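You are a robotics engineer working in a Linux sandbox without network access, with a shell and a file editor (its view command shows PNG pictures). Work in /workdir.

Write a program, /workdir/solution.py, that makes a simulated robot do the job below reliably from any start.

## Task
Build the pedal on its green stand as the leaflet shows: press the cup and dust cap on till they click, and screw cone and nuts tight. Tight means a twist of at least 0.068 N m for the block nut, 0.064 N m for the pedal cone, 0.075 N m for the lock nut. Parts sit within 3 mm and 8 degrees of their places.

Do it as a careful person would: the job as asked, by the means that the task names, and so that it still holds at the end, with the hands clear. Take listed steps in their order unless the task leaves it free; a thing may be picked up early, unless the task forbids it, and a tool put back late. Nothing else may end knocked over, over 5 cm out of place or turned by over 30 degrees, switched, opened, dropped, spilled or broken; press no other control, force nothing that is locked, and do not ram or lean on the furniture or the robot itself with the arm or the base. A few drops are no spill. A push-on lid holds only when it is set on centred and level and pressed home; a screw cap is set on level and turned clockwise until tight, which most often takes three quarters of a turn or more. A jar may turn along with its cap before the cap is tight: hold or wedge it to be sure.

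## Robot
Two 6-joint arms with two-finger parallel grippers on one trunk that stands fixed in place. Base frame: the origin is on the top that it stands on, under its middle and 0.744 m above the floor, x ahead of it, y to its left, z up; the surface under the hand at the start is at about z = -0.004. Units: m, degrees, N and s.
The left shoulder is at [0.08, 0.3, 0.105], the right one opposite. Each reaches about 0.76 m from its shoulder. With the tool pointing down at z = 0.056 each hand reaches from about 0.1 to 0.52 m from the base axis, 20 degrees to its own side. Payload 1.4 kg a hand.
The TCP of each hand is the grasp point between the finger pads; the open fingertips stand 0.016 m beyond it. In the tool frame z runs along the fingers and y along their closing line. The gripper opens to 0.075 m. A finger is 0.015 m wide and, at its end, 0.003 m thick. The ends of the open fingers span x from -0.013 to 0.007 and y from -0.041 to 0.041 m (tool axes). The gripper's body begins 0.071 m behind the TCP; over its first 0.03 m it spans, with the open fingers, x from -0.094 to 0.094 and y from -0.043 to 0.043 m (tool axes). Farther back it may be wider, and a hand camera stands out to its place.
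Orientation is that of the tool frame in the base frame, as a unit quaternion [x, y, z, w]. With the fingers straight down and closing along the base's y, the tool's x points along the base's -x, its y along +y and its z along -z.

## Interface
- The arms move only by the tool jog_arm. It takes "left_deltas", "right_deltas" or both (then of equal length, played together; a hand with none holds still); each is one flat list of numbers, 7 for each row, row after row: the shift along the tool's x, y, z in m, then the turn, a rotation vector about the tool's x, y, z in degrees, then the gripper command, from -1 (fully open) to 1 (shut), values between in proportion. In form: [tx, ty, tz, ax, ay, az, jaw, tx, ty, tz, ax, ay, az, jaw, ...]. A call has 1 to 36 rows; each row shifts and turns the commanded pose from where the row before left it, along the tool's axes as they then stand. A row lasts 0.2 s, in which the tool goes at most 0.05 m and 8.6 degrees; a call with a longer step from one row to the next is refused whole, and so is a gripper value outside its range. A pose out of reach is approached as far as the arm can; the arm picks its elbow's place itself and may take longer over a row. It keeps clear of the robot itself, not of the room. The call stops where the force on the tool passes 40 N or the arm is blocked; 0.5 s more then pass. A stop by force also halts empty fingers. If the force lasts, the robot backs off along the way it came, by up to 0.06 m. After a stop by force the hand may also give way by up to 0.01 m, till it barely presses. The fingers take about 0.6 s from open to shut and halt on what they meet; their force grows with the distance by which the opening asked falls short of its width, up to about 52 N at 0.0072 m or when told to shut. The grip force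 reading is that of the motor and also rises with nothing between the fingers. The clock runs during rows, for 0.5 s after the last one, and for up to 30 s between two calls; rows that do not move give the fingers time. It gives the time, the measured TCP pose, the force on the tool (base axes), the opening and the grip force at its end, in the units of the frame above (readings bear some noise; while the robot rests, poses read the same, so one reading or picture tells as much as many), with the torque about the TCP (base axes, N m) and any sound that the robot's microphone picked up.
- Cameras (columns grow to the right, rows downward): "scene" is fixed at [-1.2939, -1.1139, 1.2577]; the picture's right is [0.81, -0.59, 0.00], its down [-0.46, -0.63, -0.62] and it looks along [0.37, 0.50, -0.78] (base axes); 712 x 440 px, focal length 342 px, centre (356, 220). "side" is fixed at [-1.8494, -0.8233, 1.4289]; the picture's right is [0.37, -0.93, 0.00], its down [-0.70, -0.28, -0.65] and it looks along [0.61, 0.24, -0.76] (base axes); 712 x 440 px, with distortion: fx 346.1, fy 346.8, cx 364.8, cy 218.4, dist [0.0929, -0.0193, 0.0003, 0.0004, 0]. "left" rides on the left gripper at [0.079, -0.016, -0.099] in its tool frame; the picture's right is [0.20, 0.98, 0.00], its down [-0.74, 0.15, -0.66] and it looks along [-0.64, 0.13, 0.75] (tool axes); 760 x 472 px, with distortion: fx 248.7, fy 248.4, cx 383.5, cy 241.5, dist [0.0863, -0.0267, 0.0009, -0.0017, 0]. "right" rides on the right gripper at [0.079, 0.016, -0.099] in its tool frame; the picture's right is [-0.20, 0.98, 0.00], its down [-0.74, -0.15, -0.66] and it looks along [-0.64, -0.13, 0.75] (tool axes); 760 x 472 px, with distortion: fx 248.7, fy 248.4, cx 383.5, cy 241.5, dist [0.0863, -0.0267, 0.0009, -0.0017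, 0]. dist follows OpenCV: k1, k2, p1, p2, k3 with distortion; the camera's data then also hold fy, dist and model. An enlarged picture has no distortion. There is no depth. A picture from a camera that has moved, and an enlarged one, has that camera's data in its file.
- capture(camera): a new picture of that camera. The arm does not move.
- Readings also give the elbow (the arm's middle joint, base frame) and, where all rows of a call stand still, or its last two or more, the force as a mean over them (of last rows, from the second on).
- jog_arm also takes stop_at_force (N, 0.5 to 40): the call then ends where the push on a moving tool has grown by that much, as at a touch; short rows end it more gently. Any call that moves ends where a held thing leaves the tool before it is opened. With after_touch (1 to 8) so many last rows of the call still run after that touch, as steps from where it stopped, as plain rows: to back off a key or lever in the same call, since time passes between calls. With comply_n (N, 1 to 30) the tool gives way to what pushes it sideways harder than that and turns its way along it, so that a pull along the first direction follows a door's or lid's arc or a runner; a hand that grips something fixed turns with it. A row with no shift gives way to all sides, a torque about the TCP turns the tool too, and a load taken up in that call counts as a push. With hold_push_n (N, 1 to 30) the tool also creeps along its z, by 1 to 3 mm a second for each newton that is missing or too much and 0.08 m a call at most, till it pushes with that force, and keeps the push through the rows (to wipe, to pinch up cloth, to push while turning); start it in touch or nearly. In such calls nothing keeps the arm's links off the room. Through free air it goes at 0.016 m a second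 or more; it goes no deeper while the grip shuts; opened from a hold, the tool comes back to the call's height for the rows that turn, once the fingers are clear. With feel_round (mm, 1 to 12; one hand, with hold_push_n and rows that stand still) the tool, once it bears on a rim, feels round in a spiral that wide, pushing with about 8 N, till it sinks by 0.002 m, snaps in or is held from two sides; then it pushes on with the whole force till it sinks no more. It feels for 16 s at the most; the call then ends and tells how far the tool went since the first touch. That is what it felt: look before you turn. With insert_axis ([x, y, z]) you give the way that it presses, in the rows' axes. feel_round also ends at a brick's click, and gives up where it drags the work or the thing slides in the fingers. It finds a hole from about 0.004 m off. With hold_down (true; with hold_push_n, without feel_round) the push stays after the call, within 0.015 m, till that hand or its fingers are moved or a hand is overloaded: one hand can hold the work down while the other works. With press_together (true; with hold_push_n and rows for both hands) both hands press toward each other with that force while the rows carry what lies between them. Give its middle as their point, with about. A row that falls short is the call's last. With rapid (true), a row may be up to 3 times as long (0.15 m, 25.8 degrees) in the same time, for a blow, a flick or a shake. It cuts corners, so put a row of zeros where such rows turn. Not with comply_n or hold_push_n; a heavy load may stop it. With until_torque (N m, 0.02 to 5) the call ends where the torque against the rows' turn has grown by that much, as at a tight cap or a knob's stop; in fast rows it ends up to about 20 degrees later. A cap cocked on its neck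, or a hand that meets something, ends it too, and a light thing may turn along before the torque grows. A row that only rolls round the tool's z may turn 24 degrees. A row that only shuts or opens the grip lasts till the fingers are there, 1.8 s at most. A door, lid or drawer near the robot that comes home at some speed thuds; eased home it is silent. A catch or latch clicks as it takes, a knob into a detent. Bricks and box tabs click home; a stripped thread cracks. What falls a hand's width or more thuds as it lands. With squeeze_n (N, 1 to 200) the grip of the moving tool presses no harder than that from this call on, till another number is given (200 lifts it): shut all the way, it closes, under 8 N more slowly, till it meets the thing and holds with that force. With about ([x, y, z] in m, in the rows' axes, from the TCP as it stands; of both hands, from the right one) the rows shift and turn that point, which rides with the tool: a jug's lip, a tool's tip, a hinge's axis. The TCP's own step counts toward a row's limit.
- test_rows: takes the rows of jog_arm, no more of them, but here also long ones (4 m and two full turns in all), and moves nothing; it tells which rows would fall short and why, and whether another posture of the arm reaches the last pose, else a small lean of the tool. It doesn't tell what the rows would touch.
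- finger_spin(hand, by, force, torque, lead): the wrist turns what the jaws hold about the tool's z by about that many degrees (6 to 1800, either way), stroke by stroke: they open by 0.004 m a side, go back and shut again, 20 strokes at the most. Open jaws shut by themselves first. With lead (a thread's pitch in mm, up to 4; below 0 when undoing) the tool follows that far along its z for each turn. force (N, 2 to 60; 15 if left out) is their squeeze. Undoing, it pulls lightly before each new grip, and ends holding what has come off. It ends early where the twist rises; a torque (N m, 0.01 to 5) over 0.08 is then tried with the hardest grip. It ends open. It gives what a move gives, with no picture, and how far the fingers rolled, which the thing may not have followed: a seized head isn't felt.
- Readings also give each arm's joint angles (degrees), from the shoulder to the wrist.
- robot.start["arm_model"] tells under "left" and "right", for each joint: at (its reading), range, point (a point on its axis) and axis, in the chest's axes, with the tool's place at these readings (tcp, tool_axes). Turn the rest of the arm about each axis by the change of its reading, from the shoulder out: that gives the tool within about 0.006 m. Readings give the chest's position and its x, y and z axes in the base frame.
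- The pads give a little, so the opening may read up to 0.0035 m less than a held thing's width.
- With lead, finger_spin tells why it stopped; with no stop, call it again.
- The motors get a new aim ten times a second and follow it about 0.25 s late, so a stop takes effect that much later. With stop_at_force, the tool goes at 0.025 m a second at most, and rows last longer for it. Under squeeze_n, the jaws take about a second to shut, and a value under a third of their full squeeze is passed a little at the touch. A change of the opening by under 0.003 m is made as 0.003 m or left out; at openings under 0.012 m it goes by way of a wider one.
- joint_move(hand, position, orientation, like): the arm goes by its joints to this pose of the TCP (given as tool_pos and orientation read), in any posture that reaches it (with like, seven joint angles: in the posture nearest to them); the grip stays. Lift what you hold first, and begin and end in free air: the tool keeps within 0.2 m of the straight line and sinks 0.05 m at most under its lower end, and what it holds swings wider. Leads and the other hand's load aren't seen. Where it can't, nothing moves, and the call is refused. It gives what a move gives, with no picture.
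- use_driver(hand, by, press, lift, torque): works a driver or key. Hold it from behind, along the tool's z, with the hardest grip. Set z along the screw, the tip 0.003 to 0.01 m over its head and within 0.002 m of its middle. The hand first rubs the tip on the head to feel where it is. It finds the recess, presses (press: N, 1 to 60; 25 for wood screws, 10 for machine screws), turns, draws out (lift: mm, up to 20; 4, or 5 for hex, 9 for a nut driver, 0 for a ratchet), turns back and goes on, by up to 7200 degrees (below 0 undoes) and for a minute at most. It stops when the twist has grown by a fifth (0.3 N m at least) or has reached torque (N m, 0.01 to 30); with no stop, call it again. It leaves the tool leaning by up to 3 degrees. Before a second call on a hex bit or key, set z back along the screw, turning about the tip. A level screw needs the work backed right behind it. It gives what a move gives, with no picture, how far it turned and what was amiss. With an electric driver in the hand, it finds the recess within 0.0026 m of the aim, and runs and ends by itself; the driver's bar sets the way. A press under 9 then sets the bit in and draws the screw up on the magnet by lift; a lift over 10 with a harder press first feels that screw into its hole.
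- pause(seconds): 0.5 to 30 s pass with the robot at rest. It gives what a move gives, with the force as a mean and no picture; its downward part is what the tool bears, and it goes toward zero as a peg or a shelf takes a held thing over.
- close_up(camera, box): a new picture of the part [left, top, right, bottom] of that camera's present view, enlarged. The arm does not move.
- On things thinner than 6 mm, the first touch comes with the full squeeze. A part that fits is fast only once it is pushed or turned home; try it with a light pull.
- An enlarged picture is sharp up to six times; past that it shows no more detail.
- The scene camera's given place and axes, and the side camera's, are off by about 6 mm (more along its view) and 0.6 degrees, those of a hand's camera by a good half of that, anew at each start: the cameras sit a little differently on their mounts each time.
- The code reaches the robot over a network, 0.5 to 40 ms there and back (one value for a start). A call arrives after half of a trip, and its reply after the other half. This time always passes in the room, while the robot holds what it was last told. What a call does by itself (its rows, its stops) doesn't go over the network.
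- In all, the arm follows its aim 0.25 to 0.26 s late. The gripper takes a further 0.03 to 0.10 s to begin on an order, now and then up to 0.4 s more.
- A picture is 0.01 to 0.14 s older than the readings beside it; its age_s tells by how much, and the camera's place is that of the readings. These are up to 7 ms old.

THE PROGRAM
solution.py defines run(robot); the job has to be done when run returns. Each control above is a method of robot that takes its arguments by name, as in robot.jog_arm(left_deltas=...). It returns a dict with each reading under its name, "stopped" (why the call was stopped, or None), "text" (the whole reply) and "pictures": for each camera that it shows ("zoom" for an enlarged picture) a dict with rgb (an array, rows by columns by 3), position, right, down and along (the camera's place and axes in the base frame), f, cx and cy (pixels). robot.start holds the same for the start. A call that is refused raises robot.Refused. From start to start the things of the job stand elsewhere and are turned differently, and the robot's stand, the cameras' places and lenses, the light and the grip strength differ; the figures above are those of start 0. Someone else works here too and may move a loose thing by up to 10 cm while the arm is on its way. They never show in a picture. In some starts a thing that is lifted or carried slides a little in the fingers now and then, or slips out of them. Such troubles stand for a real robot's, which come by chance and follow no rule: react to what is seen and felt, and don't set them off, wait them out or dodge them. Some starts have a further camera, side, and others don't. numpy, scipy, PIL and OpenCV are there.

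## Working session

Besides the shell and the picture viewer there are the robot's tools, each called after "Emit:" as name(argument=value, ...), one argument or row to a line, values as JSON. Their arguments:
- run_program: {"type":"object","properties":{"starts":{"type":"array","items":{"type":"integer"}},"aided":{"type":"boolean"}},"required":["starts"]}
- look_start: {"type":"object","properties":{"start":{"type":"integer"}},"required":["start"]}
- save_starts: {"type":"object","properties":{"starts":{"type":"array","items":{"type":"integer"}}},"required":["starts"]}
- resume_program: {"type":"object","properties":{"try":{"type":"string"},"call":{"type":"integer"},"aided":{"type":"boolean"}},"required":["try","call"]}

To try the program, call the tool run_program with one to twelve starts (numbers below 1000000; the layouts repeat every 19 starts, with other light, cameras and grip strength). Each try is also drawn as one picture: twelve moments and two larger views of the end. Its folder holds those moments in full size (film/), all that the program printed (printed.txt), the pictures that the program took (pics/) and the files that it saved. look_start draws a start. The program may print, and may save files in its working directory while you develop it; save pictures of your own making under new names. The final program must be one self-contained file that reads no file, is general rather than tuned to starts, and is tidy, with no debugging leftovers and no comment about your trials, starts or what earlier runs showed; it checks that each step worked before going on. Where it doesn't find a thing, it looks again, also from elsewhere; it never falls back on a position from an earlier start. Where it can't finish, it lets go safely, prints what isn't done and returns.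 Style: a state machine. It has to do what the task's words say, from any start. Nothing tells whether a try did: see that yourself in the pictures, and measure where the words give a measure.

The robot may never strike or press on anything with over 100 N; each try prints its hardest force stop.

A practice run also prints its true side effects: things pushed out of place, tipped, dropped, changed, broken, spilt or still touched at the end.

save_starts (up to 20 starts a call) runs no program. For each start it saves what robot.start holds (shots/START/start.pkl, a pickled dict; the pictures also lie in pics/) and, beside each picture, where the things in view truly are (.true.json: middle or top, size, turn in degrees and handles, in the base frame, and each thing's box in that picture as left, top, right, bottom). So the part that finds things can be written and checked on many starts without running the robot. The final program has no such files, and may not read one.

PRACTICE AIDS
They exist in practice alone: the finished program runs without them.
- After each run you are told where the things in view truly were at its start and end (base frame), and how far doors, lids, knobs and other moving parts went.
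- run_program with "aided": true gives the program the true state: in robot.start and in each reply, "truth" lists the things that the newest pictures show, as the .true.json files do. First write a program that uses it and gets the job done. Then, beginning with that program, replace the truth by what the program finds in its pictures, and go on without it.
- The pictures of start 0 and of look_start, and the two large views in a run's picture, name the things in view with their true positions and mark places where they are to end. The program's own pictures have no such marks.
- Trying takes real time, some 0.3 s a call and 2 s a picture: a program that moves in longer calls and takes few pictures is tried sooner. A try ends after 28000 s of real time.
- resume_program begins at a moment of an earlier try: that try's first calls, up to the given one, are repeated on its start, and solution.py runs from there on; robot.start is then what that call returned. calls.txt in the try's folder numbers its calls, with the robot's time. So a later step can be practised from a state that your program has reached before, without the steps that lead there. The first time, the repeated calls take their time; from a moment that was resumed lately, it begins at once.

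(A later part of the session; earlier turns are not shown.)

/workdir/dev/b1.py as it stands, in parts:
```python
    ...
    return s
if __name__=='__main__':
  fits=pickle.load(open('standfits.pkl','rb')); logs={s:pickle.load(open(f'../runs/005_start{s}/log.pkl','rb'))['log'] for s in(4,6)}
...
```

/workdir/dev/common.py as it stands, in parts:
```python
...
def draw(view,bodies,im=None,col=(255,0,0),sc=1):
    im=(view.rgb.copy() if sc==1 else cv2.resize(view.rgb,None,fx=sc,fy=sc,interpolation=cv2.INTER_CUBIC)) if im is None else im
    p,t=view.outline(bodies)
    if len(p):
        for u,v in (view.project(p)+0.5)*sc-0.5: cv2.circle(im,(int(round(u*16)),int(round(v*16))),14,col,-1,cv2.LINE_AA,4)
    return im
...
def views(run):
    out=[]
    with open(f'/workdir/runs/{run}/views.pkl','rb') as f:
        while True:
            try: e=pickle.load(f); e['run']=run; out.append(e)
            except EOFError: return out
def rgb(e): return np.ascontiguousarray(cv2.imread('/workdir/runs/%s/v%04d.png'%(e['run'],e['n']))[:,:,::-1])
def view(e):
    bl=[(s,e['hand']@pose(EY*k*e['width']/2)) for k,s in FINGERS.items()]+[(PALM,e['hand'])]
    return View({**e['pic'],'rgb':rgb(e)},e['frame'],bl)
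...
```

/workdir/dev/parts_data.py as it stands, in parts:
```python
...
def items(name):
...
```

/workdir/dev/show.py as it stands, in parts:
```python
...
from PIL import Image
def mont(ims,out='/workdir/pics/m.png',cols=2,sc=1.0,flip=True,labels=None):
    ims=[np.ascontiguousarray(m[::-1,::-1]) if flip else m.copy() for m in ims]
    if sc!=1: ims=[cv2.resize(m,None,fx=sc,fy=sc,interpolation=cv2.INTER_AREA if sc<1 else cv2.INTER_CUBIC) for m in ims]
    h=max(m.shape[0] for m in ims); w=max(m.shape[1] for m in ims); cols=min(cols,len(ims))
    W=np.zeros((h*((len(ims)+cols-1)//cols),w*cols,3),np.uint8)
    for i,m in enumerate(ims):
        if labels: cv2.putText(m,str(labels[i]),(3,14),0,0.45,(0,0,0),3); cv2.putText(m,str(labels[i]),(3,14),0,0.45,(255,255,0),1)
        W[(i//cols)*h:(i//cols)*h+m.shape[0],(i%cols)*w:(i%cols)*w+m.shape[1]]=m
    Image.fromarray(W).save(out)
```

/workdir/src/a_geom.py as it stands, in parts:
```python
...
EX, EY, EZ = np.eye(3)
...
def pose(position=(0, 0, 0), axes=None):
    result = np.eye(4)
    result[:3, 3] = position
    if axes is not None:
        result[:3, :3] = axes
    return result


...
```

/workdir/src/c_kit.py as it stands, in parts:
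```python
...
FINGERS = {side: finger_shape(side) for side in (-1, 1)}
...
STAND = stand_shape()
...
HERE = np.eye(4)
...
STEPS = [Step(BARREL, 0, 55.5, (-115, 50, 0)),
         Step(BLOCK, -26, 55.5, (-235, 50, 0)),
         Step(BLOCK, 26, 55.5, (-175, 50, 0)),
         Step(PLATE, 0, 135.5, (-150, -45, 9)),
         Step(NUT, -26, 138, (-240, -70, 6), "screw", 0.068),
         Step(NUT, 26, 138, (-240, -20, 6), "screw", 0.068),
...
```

```bash
cd /workdir && cat src/i_plan.py src/j_skill.py dev/rec.py dev/exp6.py dev/common.py dev/build.py dev/fake.py dev/t4.py
```

```text
from h_cell import *


# ---------------------------------------------------------------- choosing grips

PAD = np.array([1.1, 0, 10.6]) * MM
TIP_CORNERS = np.array([(-4.3, 0, 16), (6.5, 0, 16)]) * MM
HOVER = 22 * MM


@dataclass(eq=False)
class Grip:
    """A way to hold a part: its pose in the hand, and its width there."""
    frame: np.ndarray
    width: float
    cost: float = 0.0

    def turned(self, angle):
        return Grip(self.frame @ pose(axes=rotation(-EZ * angle)), self.width, self.cost)

    def hand(self, place):
        return place @ inverse(self.frame)


@dataclass(eq=False)
class Descent:
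    """A straight way down to a part's place, from the motor angles above."""
    arm: Arm
    grip: Grip
    place: np.ndarray
    opening: float
    above: np.ndarray
    cost: float


def grip_at(width, edge, lean):
    """The grip whose fingertips reach to the height edge of a part, and lean by that angle from its axis."""
    axes = hand_axes(0, lean)
    reach = (TIP_CORNERS - PAD) @ axes[2]
    height = edge - (reach.min() if abs(lean) <= np.pi / 2 else reach.max())
    return Grip(inverse(pose(height * EZ - axes @ PAD, axes)), width, abs(lean - 35 * DEG))


def grips(kind, leans):
    for rank, (width, lowest, highest) in enumerate(kind.bands):
        for lean in leans:
            edge = lowest if abs(lean) <= 90 else highest
            if edge is not None:
                grip = grip_at(width * MM, edge * MM, lean * DEG)
                grip.cost += 0.5 * rank
                yield grip


def variants(kind, grip):
    """The grips that hold a part just as this one does, for all that can be told."""
    turned_ones = [grip.turned(turn * DEG) for turn in kind.grip_turns]
    over = pose(2 * kind.shape.middle[2] * EZ, rotation(EX * np.pi))
    return turned_ones + [Grip(g.frame @ over, g.width, g.cost) for g in turned_ones if kind.reversible]


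class Planner:
    """Finds grips, and poses for them, that the arms reach with room to spare."""
    LEANS = (35, 27, 42, 18, 50, 60, 70, 80, 90, 8, -5, -20)

    def __init__(self, cell):
        self.cell = cell

    def strain(self, arm, angles):
        """How awkward a posture is."""
        near_limit = max(0.0, 1 - arm.real.margin(angles) / (12 * DEG))
        return near_limit + 0.25 * (angles[4] - np.pi / 2) ** 2 + 0.15 * angles[5] ** 2 + max(0.0, 1 - angles[2])

    def crowding(self, arm, angles, hand, opening, without=()):
        """How close a posture comes to things, or None if it is too close."""
        bodies, links = arm.hand_bodies(hand, opening), arm.link_bodies(angles)
        things = self.cell.things(without)
        floor, furniture, small = things[:2], self.cell.fixtures[3:], [things[2], *things[len(self.cell.fixtures):]]
        total = 0.0
        for mine, others, least, ample in ((bodies[:2], floor, 0, 1), (bodies[2:], floor + small, 8, 20),
                                           (bodies[:2], small, 0.8, 5), (bodies + links, furniture, 12, 30),
                                           (bodies, links[:1], 15, 30), (links[1:], floor + small, 12, 25)):
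            room = clearance(mine, others, ample * MM) / MM
            if room < least:
                return None
            total += 0.5 * (ample - room) / (ample - least)
        return total

    def descent(self, arm, grip, place, opening, rises, without=()):
        """The way down to a place from the highest of rises (least, most) that the arm can make."""
        hand = grip.hand(place)
        angles, cost = arm.reach(hand), 0.0
        for rise in np.unique(np.r_[np.arange(0, rises[1], 12 * MM), rises]):
            higher = None if angles is None else arm.reach(shifted(hand, rise * EZ), angles)
            crowding = None if higher is None else self.crowding(arm, higher, shifted(hand, rise * EZ), opening, without)
            if crowding is None:
                if rise <= rises[0]:
                    return None
                cost += 6 * (rises[1] - rise)
                break
            angles, cost = higher, max(cost, crowding + self.strain(arm, higher))
        return Descent(arm, grip, place, opening, angles, cost)

    def cheapest(self, arm, options, work_out, enough=3):
        """The best descent for the (grip, place) options, of which those with easy postures are tried first."""
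        postures = [(arm.reach(grip.hand(place)), grip, place) for grip, place in options]
        postures = sorted((p for p in postures if p[0] is not None), key=lambda p: self.strain(arm, p[0]))
        found = filter(None, (work_out(grip, place) for _, grip, place in postures))
        return min(itertools.islice(found, enough), key=lambda descent: descent.cost, default=None)

    def picking(self, arm, part, grip):
        def work_out(variant, place):
            for spare in (22, 14, 8):
                descent = self.descent(arm, variant, place, grip.width + spare * MM, (35 * MM, 115 * MM), [part])
                if descent:
                    eye = (variant.hand(place) @ arm.mount)[:3, 3] + 20 * MM * EZ
                    unseen = hidden(apply(place, part.shape.corners), eye, self.cell.things([part])[2:], 0).mean()
                    descent.cost += 2 * unseen + (22 - spare) / 20
                    return descent
            return None

        options = []
        for variant in variants(part.kind, grip):
            hand = variant.hand(part.frame)
            if abs(hand[2, 1]) < np.sin(9 * DEG) and hand[2, 2] < -np.cos(62 * DEG):
                options.append((variant, part.frame))
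        return self.cheapest(arm, options, work_out)

    def placing(self, arm, step, grip):
        """The way down the step's rod or spindle, to where the part is let go of or first turned."""
        def work_out(_, place):
            for drop in np.arange(0, 11 if step.kind in (CAGE, WASHER) else 1) * MM:
                lowest = shifted(place, drop * EZ)
                rise = step.tip + HOVER - lowest[2, 3]
                descent = self.descent(arm, grip, lowest, grip.width + 5 * MM, (rise, rise))
                if descent:
                    descent.cost += drop / (10 * MM)
                    return descent
            return None

        folds = step.kind.folds if step.kind in (BLOCK, PLATE) else 24
        height = step.tip - 4 * MM if step.fixing == "screw" else None
        return self.cheapest(arm, [(grip, step.frame(height, 2 * np.pi * k / folds)) for k in range(folds)], work_out)

    def direct(self, part, step):
        """The best descent to a part with a grip in which the same arm can also build it in."""
        best, least = None, np.inf
        for grip in sorted(grips(part.kind, self.LEANS), key=lambda grip: grip.cost):
            for arm in self.cell.arms if grip.cost + 0.6 < least else ():
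                picking = self.picking(arm, part, grip)
                placing = picking and self.placing(arm, step, upright_grip(part.kind, picking.grip))
                if placing and grip.cost + picking.cost + placing.cost < least:
                    best, least = picking, grip.cost + picking.cost + placing.cost
        return best


def upright_grip(kind, grip):
    """The same grip with a reversible part counted as standing the way up that suits the hand."""
    over = pose(2 * kind.shape.middle[2] * EZ, rotation(EX * np.pi))
    if kind.reversible and grip.frame[:3, 2] @ (0.5, 0, 1) > 0:
        return Grip(grip.frame @ over, grip.width, grip.cost)
    return grip
from i_plan import *


# ---------------------------------------------------------------- handling parts

class Handler:
    """Picks parts up and threads them on, guided by both hand cameras."""
    SQUEEZE = 35
    AT_PART = np.array([1, 1, 1, 0.02, 0.02, 0.02])
    AT_TIP = np.array([1, 1, 0.3, 0.015, 0.015, 0.01])

    def __init__(self, cell):
        self.cell = cell
        self.planner = Planner(cell)

    def inspect(self, arm, part, reach):
        """Improves the pose of a lying part, which may be up to reach off, and tells whether it shows there."""
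        corners = apply(part.frame, part.shape.corners)
        pixels = reach / norm(corners.mean(axis=0) - arm.camera().eye)
        view = self.cell.look(arm, corners, [part, BOARD, TABLE], border=4 + pixels * arm.lens["f"])
        doubt = part.doubt + spread(1.0 * MM, 0.3 * DEG)
        fit = best_fit(view, [(part.shape, HERE)], [part.frame], pixels * view.focal[0], lambda _: doubt)
        trace("  inspect", view.n, part.kind.name, round(fit.score, 2), difference(fit.frame, part.frame) / np.repeat([MM, DEG], 3))  # DEV
        if fit.score > 0.4:
            part.frame, part.doubt = fit.frame, np.linalg.inv(np.linalg.inv(doubt) + fit.info)
        return fit.score > 0.4

    def pick(self, part, descent):
        arm, grip = descent.arm, descent.grip
        self.cell.park(self.cell.other(arm))
        arm.set_opening(arm.WIDEST)
        self.cell.travel(arm, descent.above)
        if not self.inspect(arm, part, 8 * MM):
            part.frame = None
            raise Setback(f"the {part.kind.name} is not where it was")
        arm.set_opening(descent.opening)
        rise = arm.hand[2, 3] - grip.hand(part.frame)[2, 3]
        clear = apply(part.frame, part.shape.corners)[:, 2].max() - apply(grip.hand(part.frame), TIP_CORNERS)[:, 2].min()
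        for height, tolerance in ((clear + 8 * MM, 2 * MM), (2 * MM, 1.5 * MM)):
            goal = shifted(grip.hand(part.frame), min(height, rise) * EZ)
            arm.glide(goal)
            arm.settle(goal, apply(goal, PAD), self.AT_PART, tolerance)
            self.inspect(arm, part, 3 * MM)
        for _ in range(3):
            goal = grip.hand(part.frame)
            if arm.miss(goal, apply(goal, PAD), self.AT_PART) < 0.8 * MM:
                break
            arm.settle(goal, apply(goal, PAD), self.AT_PART, 0.6 * MM)
            self.inspect(arm, part, 2 * MM)
        self.grasp(arm, part, grip)
        start = arm.hand
        arm.glide(shifted(start, 14 * MM * EZ), 4 * MM, free=False)
        arm.glide(shifted(start, (rise - 3 * MM) * EZ), 15 * MM)

    def grasp(self, arm, part, grip):
        frame = inverse(arm.hand) @ part.frame
        arm.set_opening(0, squeeze_n=self.SQUEEZE)
        trace("  grasp", arm.side, difference(frame, grip.frame) / np.repeat([MM, DEG], 3), "width", arm.width, grip.width, arm.reply[arm.side + "_grip_force"])  # DEV
        if not -4 * MM < arm.width - grip.width < 2.5 * MM:
            raise Setback(f"the fingers missed the {part.kind.name}")
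        frame = shifted(frame, -EY * apply(frame, apply(inverse(grip.frame), PAD))[1])
        part.frame = upright_grip(part.kind, Grip(frame, grip.width)).frame
        part.doubt = spread(np.array([1.2, 0.6, 1.2]) * MM, np.array([1, 1.5, 1]) * DEG)
        part.holder, arm.part = arm, part

    def post_watcher(self, arm, hands, points):
        """Brings the other arm to where it sees the points across the line of sight of an arm at the poses hands."""
        watcher, middle = self.cell.other(arm), np.mean(points, axis=0)
        sight = unit((hands[0] @ arm.mount)[:2, 3] - middle[:2])
        worker = [body for hand in hands for body in arm.hand_bodies(hand, arm.width) + arm.link_bodies(arm.reach(hand))]

        def cost(offsets, postures):
            distance = np.linalg.norm(offsets, axis=1)
            return (5 * distance + 1.2 * (unit(offsets[:, :2]) @ sight) ** 2 + 2 * (offsets[:, 2] / distance - 0.35) ** 2
                    + 0.05 * np.linalg.norm(postures - watcher.angles, axis=1))

        blockers = self.cell.fixtures[3:] + worker[:7]
        return self.cell.go_to_any(watcher, self.cell.viewpoints(watcher, points, cost, blockers, also=worker))

    def view_pedal(self, arm, points):
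        """A close picture of points on the pedal; the pedal's own edges tell exactly where the camera is."""
        built = [part for part in self.cell.parts if part.step and not part.holder]
        view = self.cell.look(arm, points, [STAND, BOARD, TABLE, *built], border=8)
        view.blockers += arm.load(arm.hand)
        bodies = [(STAND, HERE), *((part.shape, part.frame) for part in built)]
        carry = lever(-arm.hand[:3, 3])
        doubt = carry @ spread(1.5 * MM, 0.3 * DEG) @ carry.T
        fit = best_fit(view, bodies, [HERE], 0.025 * view.focal[0], lambda _: doubt, 2, np.mean(points, axis=0))
        trace("  pedal", view.n, arm.side, round(fit.score, 2), difference(inverse(fit.frame) @ arm.hand, arm.hand) / np.repeat([MM, DEG], 3))  # DEV
        if fit.score > 0.35:
            arm.slack = difference(inverse(fit.frame) @ arm.hand, arm.real.forward(arm.angles))
            view.frame = arm.camera().frame
        return view

    def measure(self, arm, step):
        """Finds the held part's pose beside the pedal with both cameras."""
        part = arm.part
        tips = np.array([(0, 0, 165), (-26, 0, 148), (26, 0, 148), (0, 0, 138)]) * MM
        points = np.vstack([apply(part.place, part.shape.corners), tips])
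        views = [self.view_pedal(each, points) for each in (arm, self.cell.other(arm))]
        hands = [body for each in self.cell.arms for body in each.hand_bodies(each.hand, each.width)[:3]]
        for view in views:
            view.blockers = self.cell.things()[2:] + hands
        turn = np.kron(np.eye(2), arm.hand[:3, :3])
        doubt = turn @ (part.doubt + spread(0.3 * MM, 0.5 * DEG)) @ turn.T
        fit = fit_edges(views, [(part.shape, HERE)], part.place, doubt, reaches=(12, 8, 5, 3, 2))
        trace("  held", round(fit.score, 2), difference(inverse(arm.hand) @ fit.frame, part.frame) / np.repeat([MM, DEG], 3), "at", fit.frame[:3, 3] / MM, "lean", fit.frame[:2, 2] / DEG, "yaw", round(heading(fit.frame[:3, 0]) / DEG, 1))  # DEV
        part.frame = inverse(arm.hand) @ fit.frame
        part.doubt = turn.T @ np.linalg.inv(np.linalg.inv(doubt) + fit.info) @ turn

    def line_up(self, arm, step, place, tolerance):
        """Brings the held part to a place in free air until the cameras see it there."""
        for _ in range(6):
            goal = place @ inverse(arm.part.frame)
            if norm(arm.part.place[:3, 3] - place[:3, 3]) > 4 * MM:
                arm.glide(goal, 5 * MM)
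            arm.settle(goal, place[:3, 3], self.AT_TIP, 0.8 * tolerance)
            self.measure(arm, step)
            if arm.miss(place @ inverse(arm.part.frame), place[:3, 3], self.AT_TIP) < tolerance:
                break

    def carry_over(self, arm, step):
        """Takes the held part to just above its rod or the spindle."""
        descent = self.planner.placing(arm, step, Grip(arm.part.frame, arm.width))
        if descent is None:
            raise Setback(f"the {step.kind.name} cannot be built in as it is held")
        yaw = heading(descent.place[:3, 0])
        hands = [descent.grip.hand(place) for place in (step.frame(step.tip, yaw), descent.place, step.frame(step.tip + HOVER, yaw))]
        self.cell.travel(arm, descent.above)
        around = np.array([(0, 0, -6), (4, 0, 3), (-4, 0, 3), (0, 4, 3), (0, -4, 3)]) * MM
        self.post_watcher(arm, [shifted(hands[0], 5 * MM * EZ), *hands[1:]], apply(step.frame(step.tip), around))
        self.measure(arm, step)
        self.line_up(arm, step, step.frame(step.tip + 7 * MM, yaw), 1.2 * MM)
        return descent
import pickle,time,os
np.set_printoptions(precision=2,suppress=True,linewidth=170)
LOG=[]; CELL=[None]; TRUTH={}; TAG=['']
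def _wrap():
    look=Arm.look
    def logged(self,points=None,*a,**k):
        v=look(self,points,*a,**k); n=len(LOG)
        cv2.imwrite('v%04d.png'%n,v.rgb[:,:,::-1],[cv2.IMWRITE_PNG_COMPRESSION,1])
        e=dict(n=n,tag=TAG[0],side=self.side,frame=v.frame,hand=self.hand,width=self.width,angles=self.angles,clock=self.reply['clock'],pic=dict(f=v.focal[0],fy=v.focal[1],cx=v.centre[0]+.5,cy=v.centre[1]+.5,dist=v.dist),truth=self.robot.truth,call=self.robot.calls,arms=[(a.hand,a.width,a.mount,a.real.chain(a.angles)[1]) for a in CELL[0].arms],parts=[(p.kind.name,None if p.frame is None else p.place,bool(p.holder)) for p in CELL[0].parts])
        LOG.append(e); v.n=n
        with open('views.pkl','ab') as f: pickle.dump(e,f)
        return v
    Arm.look=logged
_wrap()
class Spy:
    def __init__(s,robot): s.r=robot; s.start=robot.start; s.Refused=robot.Refused; s.truth=robot.start.get('truth'); s.calls=0; s.note(s.start)
    def note(s,r):
        if r.get('truth') and r.get('pictures'):
            s.truth=r['truth']
            for t in r['truth']:
                TRUTH.setdefault(t['name'],[])
                if t['name'] in('tread block','block nut'):
                    TRUTH[t['name']]=[u for u in TRUTH[t['name']] if norm(np.subtract(u['centre'],t['centre']))>.01][-1:]+[t]
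                else: TRUTH[t['name']]=[t]
    def __getattr__(s,n):
        def call(**k):
            r=getattr(s.r,n)(**k); s.calls+=1; s.note(r); return r
        return call
def true_board():
    t=TRUTH['rubber-block footpedal board'][0]
    return pose([*t['centre'][:2],t['foot_top_z'][0]+.012],rotation(EZ*t['yaw']*DEG))

def note(*a): trace('[%d %.0fs]'%(CELL[0].arms[0].robot.calls,max(x.reply['clock'] for x in CELL[0].arms)),*a)
NAMES={'barrel':'chrome barrel','cup':'pedal cup','cone':'pedal cone','washer':'copper washer'}
KINDS=list(dict.fromkeys(s.kind for s in STEPS))
def true_parts(c):
    B=inverse(true_board())
    for k in KINDS:
        for t in TRUTH.get(NAMES.get(k.name,k.name),[]):
            R=B[:3,:3]@rotation(EZ*t['yaw']*DEG)@rotation(EX*t['tilt']*DEG)
            c.parts.append(Part(k,pose(apply(B,t['centre'])-R@k.shape.middle,R),spread(np.array([2,2,1])*MM,np.array([.3,.3,3])*DEG)))
class _P(pickle.Pickler):
    def persistent_id(s,o):
        if isinstance(o,Spy): return 'robot'
        if isinstance(o,Step): return 'STEPS[%d]'%STEPS.index(o)
        if isinstance(o,(Shape,Kind)):
            for k,v in globals().items():
                if v is o and k.isupper(): return k
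        if isinstance(o,type) and globals().get(o.__name__) is o and o.__module__==Arm.__module__: return o.__name__
def checkpoint(c,extra=None):
    keep=c._cameras,c.postures,[(a.reply,a.lens) for a in c.arms]; c._cameras={}; c.postures=None
    for a in c.arms: a.reply={k:v for k,v in a.reply.items() if k not in('pictures','truth')}; a.lens={**a.lens,'rgb':np.zeros((472,760,0))}
    with open('ck%d.pkl'%c.arms[0].robot.calls,'wb') as f: _P(f).dump((c,extra,TRUTH,len(LOG)))
    c._cameras,c.postures=keep[:2]; note('CHECKPOINT',extra)
def restore(robot):
    import io,base64,zlib
    class U(pickle.Unpickler):
        def persistent_load(s,k): return robot if k=='robot' else eval(k)
    c,extra,T,n=U(io.BytesIO(zlib.decompress(base64.b64decode(CK)))).load(); TRUTH.update(T); robot.calls=CKCALL; CELL[0]=c
    c.postures=np.random.default_rng(0).uniform(*c.POSTURE_RANGE,(12000,6))*DEG
    return c,extra
def setup(robot):
    c=CELL[0]=Cell(robot); c.raise_arms(); TAG[0]='find'; c.find_board()
    for a in c.arms:
        TAG[0]='cal'; c.calibrate(a); c.park(a)
    true_parts(c); checkpoint(c,0); return c
def enter(h,a,s,yaw,depth):
    h.line_up(a,s,s.frame(s.tip+2.5*MM,yaw),.45*MM)
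    place=s.frame(s.tip-depth,yaw); note('enter'); a.nudge(place@inverse(a.part.frame),place[:3,3],np.array([1,1,.6,.015,.015,.01]),free=False); h.measure(a,s)
def run(robot):
    robot=Spy(robot)
    c,first=restore(robot) if 'CK' in globals() else (setup(robot),0)
    h=Handler(c)
    for i,s in list(enumerate(STEPS))[first:5]:
        TAG[0]=s.kind.name; note('==',s.kind.name)
        p=[p for p in c.parts if p.kind is s.kind and not p.step][0]; d=h.planner.direct(p,s); a=d.arm
        h.pick(p,d); note('carry'); e=h.carry_over(a,s); yaw=heading(e.place[:3,0])
        enter(h,a,s,yaw,4*MM)
        if s.fixing=='screw': checkpoint(c,i); break
        a.glide(shifted(e.place,-1*MM*EZ)@inverse(p.frame),4*MM,free=False); note('down',p.place[:3,3]/MM,(a.aim-a.angles)/DEG); h.measure(a,s)
        p.frame=p.place; p.holder=a.part=None; p.step=s; a.drive([a.angles],False); a.set_opening(a.width+7*MM)
        a.glide(shifted(a.hand,(.19-apply(a.hand,TIP_CORNERS)[:,2].min())*EZ)); p.frame=s.frame(); c.look(a); checkpoint(c,i+1)
import sys,pickle,time; sys.path.insert(0,'/workdir/src')
from j_skill import *
from show import mont
np.set_printoptions(precision=2,suppress=True,linewidth=170)
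def camframe(p):
    R=Rotation.from_matrix(np.c_[p['right'],p['down'],p['along']]).as_matrix(); return pose(p['position'],R)
def draw(view,bodies,im=None,col=(255,0,0),sc=1):
    im=(view.rgb.copy() if sc==1 else cv2.resize(view.rgb,None,fx=sc,fy=sc,interpolation=cv2.INTER_CUBIC)) if im is None else im
    p,t=view.outline(bodies)
    if len(p):
        for u,v in (view.project(p)+0.5)*sc-0.5: cv2.circle(im,(int(round(u*16)),int(round(v*16))),14,col,-1,cv2.LINE_AA,4)
    return im
def truthpose(t):
    return pose([*t['centre'][:2],t['foot_top_z'][0]],rotation(EZ*t['yaw']*DEG))
def views(run):
    out=[]
    with open(f'/workdir/runs/{run}/views.pkl','rb') as f:
        while True:
            try: e=pickle.load(f); e['run']=run; out.append(e)
            except EOFError: return out
def rgb(e): return np.ascontiguousarray(cv2.imread('/workdir/runs/%s/v%04d.png'%(e['run'],e['n']))[:,:,::-1])
def view(e):
    bl=[(s,e['hand']@pose(EY*k*e['width']/2)) for k,s in FINGERS.items()]+[(PALM,e['hand'])]
    return View({**e['pic'],'rgb':rgb(e)},e['frame'],bl)
def crop(im,c,r,size=240):
    M=np.array([[size/2/r,0,size/2-c[0]*size/2/r],[0,size/2/r,size/2-c[1]*size/2/r]]); return cv2.warpAffine(im,M,(size,size),flags=cv2.INTER_CUBIC)
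import glob,re,sys
out=''
for f in sorted(glob.glob('/workdir/src/[0-9a-z]*.py')):
    s=re.sub(r'^from [a-z]_\w+ import \*\n','',open(f).read(),flags=re.M).strip('\n')
    out+=s+('\n' if f.endswith('0_head.py') else '\n\n\n')
args=[]
for n in sys.argv[1:]:
    if n.endswith('.pkl'):
        import base64,zlib; args+=['CK=%r'%base64.b64encode(zlib.compress(open(n,'rb').read())),'CKCALL='+re.findall(r'ck(\d+)',n)[0]]
    else: args.append(n)
if not args: out=re.sub(r'^.*# DEV\n','',out,flags=re.M)
for n in args: out+=(open(f'/workdir/dev/{n}.py').read() if '=' not in n else n+'\n')+'\n'
open('/workdir/solution.py','w').write(out.rstrip('\n')+'\n')
compile(out,'solution.py','exec')
"""kinematic stand-in for smoke tests of planners"""
from common import *
import json,glob
class R:
    Refused=ValueError
    def __init__(s,n): s.start=pickle.load(open(f'/workdir/shots/{n}/start.pkl','rb'))
def truth(n):
    out=[]
    for f in glob.glob(f'/workdir/shots/{n}/pics/*.true.json'):
        for t in json.load(open(f))['things']:
            if not any(u['name']==t['name'] and u['centre']==t['centre'] for u in out): out.append(t)
    return out
def cell(n,cls=None):
    c=(cls or Cell)(R(n)); th={t['name']:t for t in truth(n)}; c.base=inverse(truthpose(th['pedal stand']))
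    c.fixtures[3:]=[(LEAFLET,c.base@truthpose(th['leaflet'])),(WALL,HERE),(POLE,c.base)]
    for a in c.arms:
        a.real=a.drawn=a.told.bent(np.zeros((7,6)),c.base); a.angles=a.HIGH+np.array([15,0,0,0,0,0])*DEG
        def drive(path,a=a): a.angles=path[-1]; a.rows=len(path)
        a.drive=drive
    return c
NAMES={'barrel':'chrome barrel','cup':'pedal cup','cone':'pedal cone','washer':'copper washer'}
KINDS=list(dict.fromkeys(s.kind for s in STEPS))
def parts(c,n):
    th=truth(n)
    for k in KINDS:
        T=[t for t in th if t['name']==NAMES.get(k.name,k.name)]; st=[s for s in STEPS if s.kind is k]
        if k not in(BLOCK,CUP,CAP): T=[]
        for t in T:
            R=c.base[:3,:3]@rotation(EZ*t['yaw']*DEG)@rotation(EX*t['tilt']*DEG)
            F=pose(apply(c.base,t['centre'])-R@k.shape.middle,R); c.parts.append(Part(k,F,spread(.002,.01)))
        for s in st[len(T):]: c.parts.append(Part(k,pose(np.array(s.peg)*MM),spread(.002,.01)))
from fake import *
for n in map(int,sys.argv[1:]):
    c=cell(n); parts(c,n); P=Planner(c); out=[]; t=time.time()
    for s in STEPS:
        p=[p for p in c.parts if p.kind is s.kind and not p.step][0]; d=P.direct(p,s)
        if d:
            g=upright_grip(p.kind,d.grip); e=P.placing(d.arm,s,g); out.append('%s:%s%d %.1f+%.1f'%(s.kind.name.split()[-1],d.arm.side[0],round(np.degrees(np.arctan2(-g.frame[0,2],-g.frame[2,2]))),d.cost,e.cost))
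        else: out.append(s.kind.name.upper()+' NONE')
        p.step=s; p.frame=s.frame()
    print(n,' | '.join(out),'%.0fs'%(time.time()-t))
```

```bash
cd /workdir && wc runs/010_start*/log.txt && cut -c1-220 runs/010_start4/log.txt | tail -60; ls runs/010_start4 | head -30
```

```text
  171  1942 10934 runs/010_start18/log.txt
  104  1144  6381 runs/010_start4/log.txt
  275  3086 17315 total
  pedal 43 right 0.67 [ 0.42 -0.2   0.1   0.04  0.04  0.02]
  held 0.69 [ 0.35 -0.04 -0.4  -0.06  0.17  0.05] at [  1.47  -2.13 171.32] lean [ 0.1  -0.02] yaw 15.2
  pedal 44 left 0.65 [ 0.33 -0.16 -0.11  0.02  0.02 -0.08]
  pedal 45 right 0.67 [-0.09 -0.01 -0.05 -0.    0.   -0.01]
  held 0.68 [-0.02  0.03  0.02  0.07  0.16 -0.05] at [  0.4   -0.33 171.86] lean [ 0.12 -0.41] yaw 16.0
  pedal 46 left 0.67 [-0.69  0.23 -0.09  0.05  0.04 -0.04]
  pedal 47 right 0.67 [-0.69  0.16 -0.21  0.06 -0.01  0.06]
  held 0.67 [ 0.04  0.    0.07 -0.02  0.02  0.02] at [ -0.65  -0.19 166.24] lean [ 0.59 -0.07] yaw 15.2
  pedal 48 left 0.68 [-0.02 -0.08  0.23  0.02 -0.01  0.01]
  pedal 49 right 0.67 [-0.41  0.12 -0.21 -0.02  0.    0.02]
  held 0.67 [-0.01  0.03  0.06  0.01  0.02 -0.  ] at [  0.07  -0.16 166.23] lean [ 0.26 -0.03] yaw 15.6
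[141 210s] enter
  pedal 50 left 0.69 [ 0.43 -0.15  0.18  0.    0.02 -0.02]
  pedal 51 right 0.68 [-0.18  0.05 -0.05  0.04  0.01  0.02]
  held 0.65 [-0.61  0.08  0.7   0.11 -0.01 -0.08] at [ -0.81   1.28 162.86] lean [1.11 0.4 ] yaw 14.9
[145 218s] down [ 2.23 -0.52 56.53] [ 0.   -0.66  0.96 -1.25 -0.85  0.42]
  pedal 52 left 0.66 [-1.85  0.6  -0.56 -0.16  0.08  0.02]
  pedal 53 right 0.72 [ 1.55 -0.49  0.27 -0.22 -0.03 -0.2 ]
  held 0.66 [ 0.34  0.14 -0.07 -0.17 -0.    0.13] at [ 0.14 -0.44 55.81] lean [ 0.04 -0.08] yaw 14.9
[151 222s] CHECKPOINT 1
[151 222s] == tread block
  inspect 55 tread block 0.58 [ 3.54 -0.01 -2.86 -1.09  0.3  -0.12]
  inspect 56 tread block 0.57 [-1.14  1.01  1.62  0.02  0.08 -0.16]
  inspect 57 tread block 0.45 [-0.49  0.44  0.15  0.09  0.19  0.57]
  inspect 58 tread block 0.55 [ 0.19 -1.75  1.21  0.21 -0.17  0.62]
  inspect 59 tread block 0.59 [-0.43  0.53  0.42  0.37 -0.51  0.42]
  inspect 60 tread block 0.58 [-0.23 -0.18 -0.21  0.15 -0.22  0.3 ]
  grasp left [-1.21 -0.43  0.28 -1.18 -1.69 -0.73] width 0.0218 0.023 33.1
[184 260s] carry
  pedal 61 left 0.64 [ 0.94 -0.94  3.11  0.06  0.12  0.13]
  pedal 62 right 0.57 [ 0.64  1.38  0.13  0.13 -0.11 -0.21]
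  held 0.52 [ 1.6   0.42  0.23  1.49 -0.42  1.37] at [-28.4    3.26 170.57] lean [ 0.22 -0.22] yaw -91.5
  pedal 63 left 0.68 [-2.99 -0.23 -4.25  0.24  0.22  0.29]
  pedal 64 right 0.55 [-0.2  -0.04 -0.12  0.05  0.01 -0.05]
  held 0.51 [-1.68  0.06  0.16  0.18  0.73  0.15] at [-28.11   0.1  151.69] lean [ 0.84 -0.  ] yaw -90.4
  pedal 65 left 0.73 [0.09 0.11 0.   0.1  0.01 0.15]
  pedal 66 right 0.56 [ 0.04 -0.1  -0.12  0.06 -0.02 -0.01]
  held 0.52 [-0.13 -0.08 -0.14  0.19 -0.27  0.2 ] at [-26.23   0.43 155.45] lean [-0.04 -1.25] yaw -91.6
  pedal 67 left 0.47 [-0.67 -0.8  -3.34  0.17  0.06  0.28]
  pedal 68 right 0.54 [ 0.15 -0.28 -0.15  0.08 -0.05 -0.01]
  held 0.48 [-0.1   0.04  0.46  0.07  0.57  0.06] at [-26.42  -0.58 147.78] lean [ 0.74 -0.33] yaw -90.0
  pedal 69 left 0.49 [ 1.22 -1.46 -1.3   0.51  0.04  0.79]
  pedal 70 right 0.54 [-0.02  0.07 -0.06  0.02  0.02  0.02]
  held 0.48 [-0.02  0.    0.15 -0.01  0.14  0.02] at [-24.58  -0.78 149.49] lean [ 0.47 -1.8 ] yaw -89.8
  pedal 71 left 0.6 [ 1.4  -1.75 -0.74  0.46  0.04  0.77]
  pedal 72 right 0.55 [-0.03  0.09 -0.11  0.03  0.01  0.03]
  held 0.47 [-0.13  0.01  0.24 -0.04  0.26 -0.07] at [-24.49  -1.01 148.41] lean [ 0.84 -2.18] yaw -88.7
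  pedal 73 left 0.56 [ 0.3   0.2  -0.36  0.16  0.01  0.28]
  pedal 74 right 0.55 [ 0.11 -0.1  -0.07  0.04 -0.05  0.02]
  held 0.49 [ 0.33 -0.1  -0.52  0.11 -0.38  0.05] at [-25.78   0.1  149.71] lean [-0.57 -1.7 ] yaw -87.4
  pedal 75 left 0.58 [ 0.16 -0.37  1.11 -0.1  -0.02 -0.06]
  pedal 76 right 0.55 [ 0.02  0.05 -0.07  0.01  0.08  0.02]
  held 0.48 [-0.05  0.02  0.13 -0.02  0.21 -0.04] at [-26.57   0.04 150.5 ] lean [-0.3  -1.44] yaw -87.0
  pedal 77 left 0.64 [-0.24  0.01  0.17 -0.01  0.02  0.04]
  pedal 78 right 0.56 [-0.02  0.02 -0.11  0.04  0.04 -0.01]
  held 0.48 [-0.03 -0.01  0.12 -0.01  0.14  0.01] at [-25.67  -0.18 150.95] lean [-0.4  -1.43] yaw -87.2
[246 316s] enter
  pedal 79 left 0.78 [-0.08 -0.01  0.    0.34  0.09  0.54]
  pedal 80 right 0.55 [-0.01 -0.05 -0.05  0.01  0.   -0.01]
  held 0.49 [-0.1  -0.05 -0.48  0.01 -1.1   0.08] at [-26.71  -2.16 143.4 ] lean [-0.72 -0.17] yaw -87.4
calls.txt
ck151.pkl
ck76.pkl
film
film.png
log.txt
pics
printed.txt
solution.py
v0000.png
v0001.png
v0002.png
v0003.png
v0004.png
v0005.png
v0006.png
v0007.png
v0008.png
v0009.png
v0010.png
v0011.png
v0012.png
v0013.png
v0014.png
v0015.png
v0016.png
v0017.png
v0018.png
v0019.png
v0020.png
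```

```bash
cd /workdir && cat dev/show.py && cat > dev/ov.py <<'E'
"""overlay: ov.py run n n n ... [-raw] [-c cols]"""
from common import *
KINDS={s.kind.name:s.kind for s in STEPS}
def overlay(e,raw=False,hands=True):
    v=view(e); im=v.rgb.copy()
    if raw: return im
    im=draw(v,[(STAND,HERE)],im,(0,255,255))
    for name,F,held in e['parts']:
        if F is not None: im=draw(v,[(KINDS[name].shape,F)],im,(255,0,0) if held else (255,0,255))
    if hands:
        v.blockers=[]
        for hand,w,mount,pts in e['arms']:
            im=draw(v,[(s,hand@pose(EY*k*w/2)) for k,s in FINGERS.items()],im,(255,255,0))
    return im
if __name__=='__main__':
    a=sys.argv[2:]; raw='-raw' in a; cols=2; sc=1
    for x in a:
        if x.startswith('-c'): cols=int(x[2:])
        if x.startswith('-s'): sc=float(x[2:])
    V={e['n']:e for e in views(sys.argv[1])}
    ims=[]
    for n in [int(x) for x in a if x[0]!='-']:
        im=np.ascontiguousarray(overlay(V[n],raw)[::-1,::-1]); im=cv2.resize(im,(int(760*sc),int(472*sc)),interpolation=cv2.INTER_AREA); cv2.putText(im,'%d %s'%(n,V[n]['side'][0]),(4,16),0,.55,(255,60,60),2); ims.append(im)
    while len(ims)%cols: ims.append(0*ims[0])
    cv2.imwrite('/workdir/pics/m.png',np.vstack([np.hstack(ims[i:i+cols]) for i in range(0,len(ims),cols)])[:,:,::-1])
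E
cd dev && python3 ov.py 010_start4 65 66 77 78 79 80 -s0.9
```

```text
import numpy as np, cv2
from PIL import Image
def mont(ims,out='/workdir/pics/m.png',cols=2,sc=1.0,flip=True,labels=None):
    ims=[np.ascontiguousarray(m[::-1,::-1]) if flip else m.copy() for m in ims]
    if sc!=1: ims=[cv2.resize(m,None,fx=sc,fy=sc,interpolation=cv2.INTER_AREA if sc<1 else cv2.INTER_CUBIC) for m in ims]
    h=max(m.shape[0] for m in ims); w=max(m.shape[1] for m in ims); cols=min(cols,len(ims))
    W=np.zeros((h*((len(ims)+cols-1)//cols),w*cols,3),np.uint8)
    for i,m in enumerate(ims):
        if labels: cv2.putText(m,str(labels[i]),(3,14),0,0.45,(0,0,0),3); cv2.putText(m,str(labels[i]),(3,14),0,0.45,(255,255,0),1)
        W[(i//cols)*h:(i//cols)*h+m.shape[0],(i%cols)*w:(i%cols)*w+m.shape[1]]=m
    Image.fromarray(W).save(out)
```

View /workdir/pics/m.png

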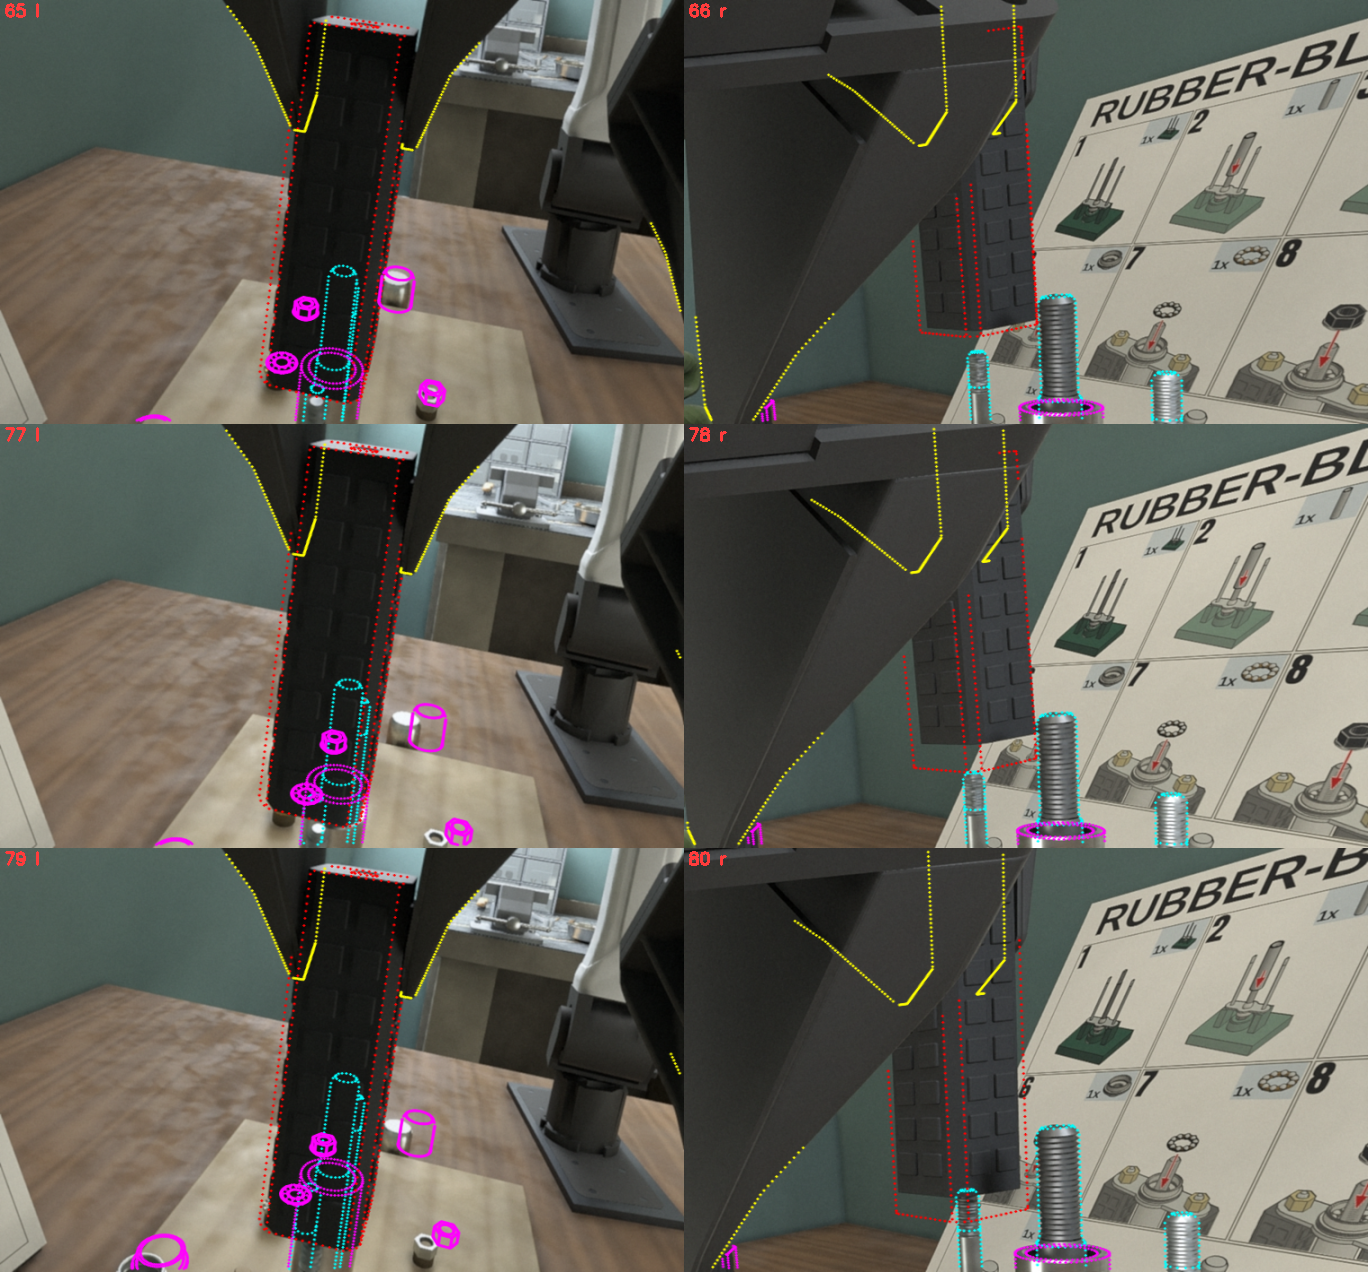

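```bash
cd /workdir && tail -14 runs/010_start18/log.txt; tail -5 runs/010_start18/calls.txt | cut -c1-400; cat runs/010_start18/printed.txt | tail -5 | cut -c1-300; ls runs/010_start18/*.pkl; ls runs/010_start18/v*.png | tail -1
```

```text
  held 0.54 [ 0.25 -0.07 -0.2   0.13 -0.05  0.18] at [ 26.04   0.47 144.12] lean [1.15 1.99] yaw 179.1
[395 487s] down [27.21 -0.62 57.38] [ 0.19 -1.24  1.28 -1.39  0.84  0.2 ]
  pedal 116 left 0.59 [-1.35  1.31 -1.81  0.45 -0.59 -0.24]
  pedal 117 right 0.48 [-0.33  1.37 -1.43  0.23 -0.29  0.09]
  held 0.55 [ 0.06 -0.4  -0.11 -0.94  0.26 -1.16] at [26.49  0.82 55.67] lean [-0.45 -0.41] yaw -178.7
[401 492s] CHECKPOINT 3
[401 492s] == end plate
  inspect 119 end plate 0.85 [-1.05 -0.93 -0.1  -0.03 -0.1   0.12]
  inspect 120 end plate 0.82 [ 0.7  -1.18  1.47  0.06 -0.01 -0.24]
  inspect 121 end plate 0.79 [-0.12  0.1   0.01  0.12 -0.01 -0.1 ]
  inspect 122 end plate 0.8 [ 0.55 -0.54 -0.21 -0.11  0.14  0.04]
  inspect 123 end plate 0.79 [-0.17  0.29  0.13  0.02 -0.05  0.05]
  inspect 124 end plate 0.78 [ 0.77 -0.48 -0.23 -0.09 -0.   -0.05]
  grasp left [-0.11 -0.73  0.78  0.28 -0.84 -0.33] width 0.0256 0.028 32.6
429 526.6 s jog_arm
430 527.5 s jog_arm
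431 527.5 s close_up
432 529.4 s jog_arm
433 531.2 s jog_arm
    self.drive(path, free)
    ~~~~~~~~~~^^^^^^^^^^^^
  File "solution.py", line 874, in drive
    raise Setback(f"the {self.side} arm was stopped: {stopped}")
<run_path>.Setback: the left arm was stopped: stopped in row 4 (left hand): the held thing left the tool; the commanded pose is now the measured one
runs/010_start18/ck187.pkl
runs/010_start18/ck295.pkl
runs/010_start18/ck401.pkl
runs/010_start18/ck76.pkl
runs/010_start18/views.pkl
runs/010_start18/v0124.png
```

```bash
cd /workdir/dev && python3 ov.py 010_start18 119 121 124 -s0.9; ls ../runs/010_start18/film | tail -4
```

```text
08_290s.png
09_360s.png
10_454s.png
11_531s.png
```

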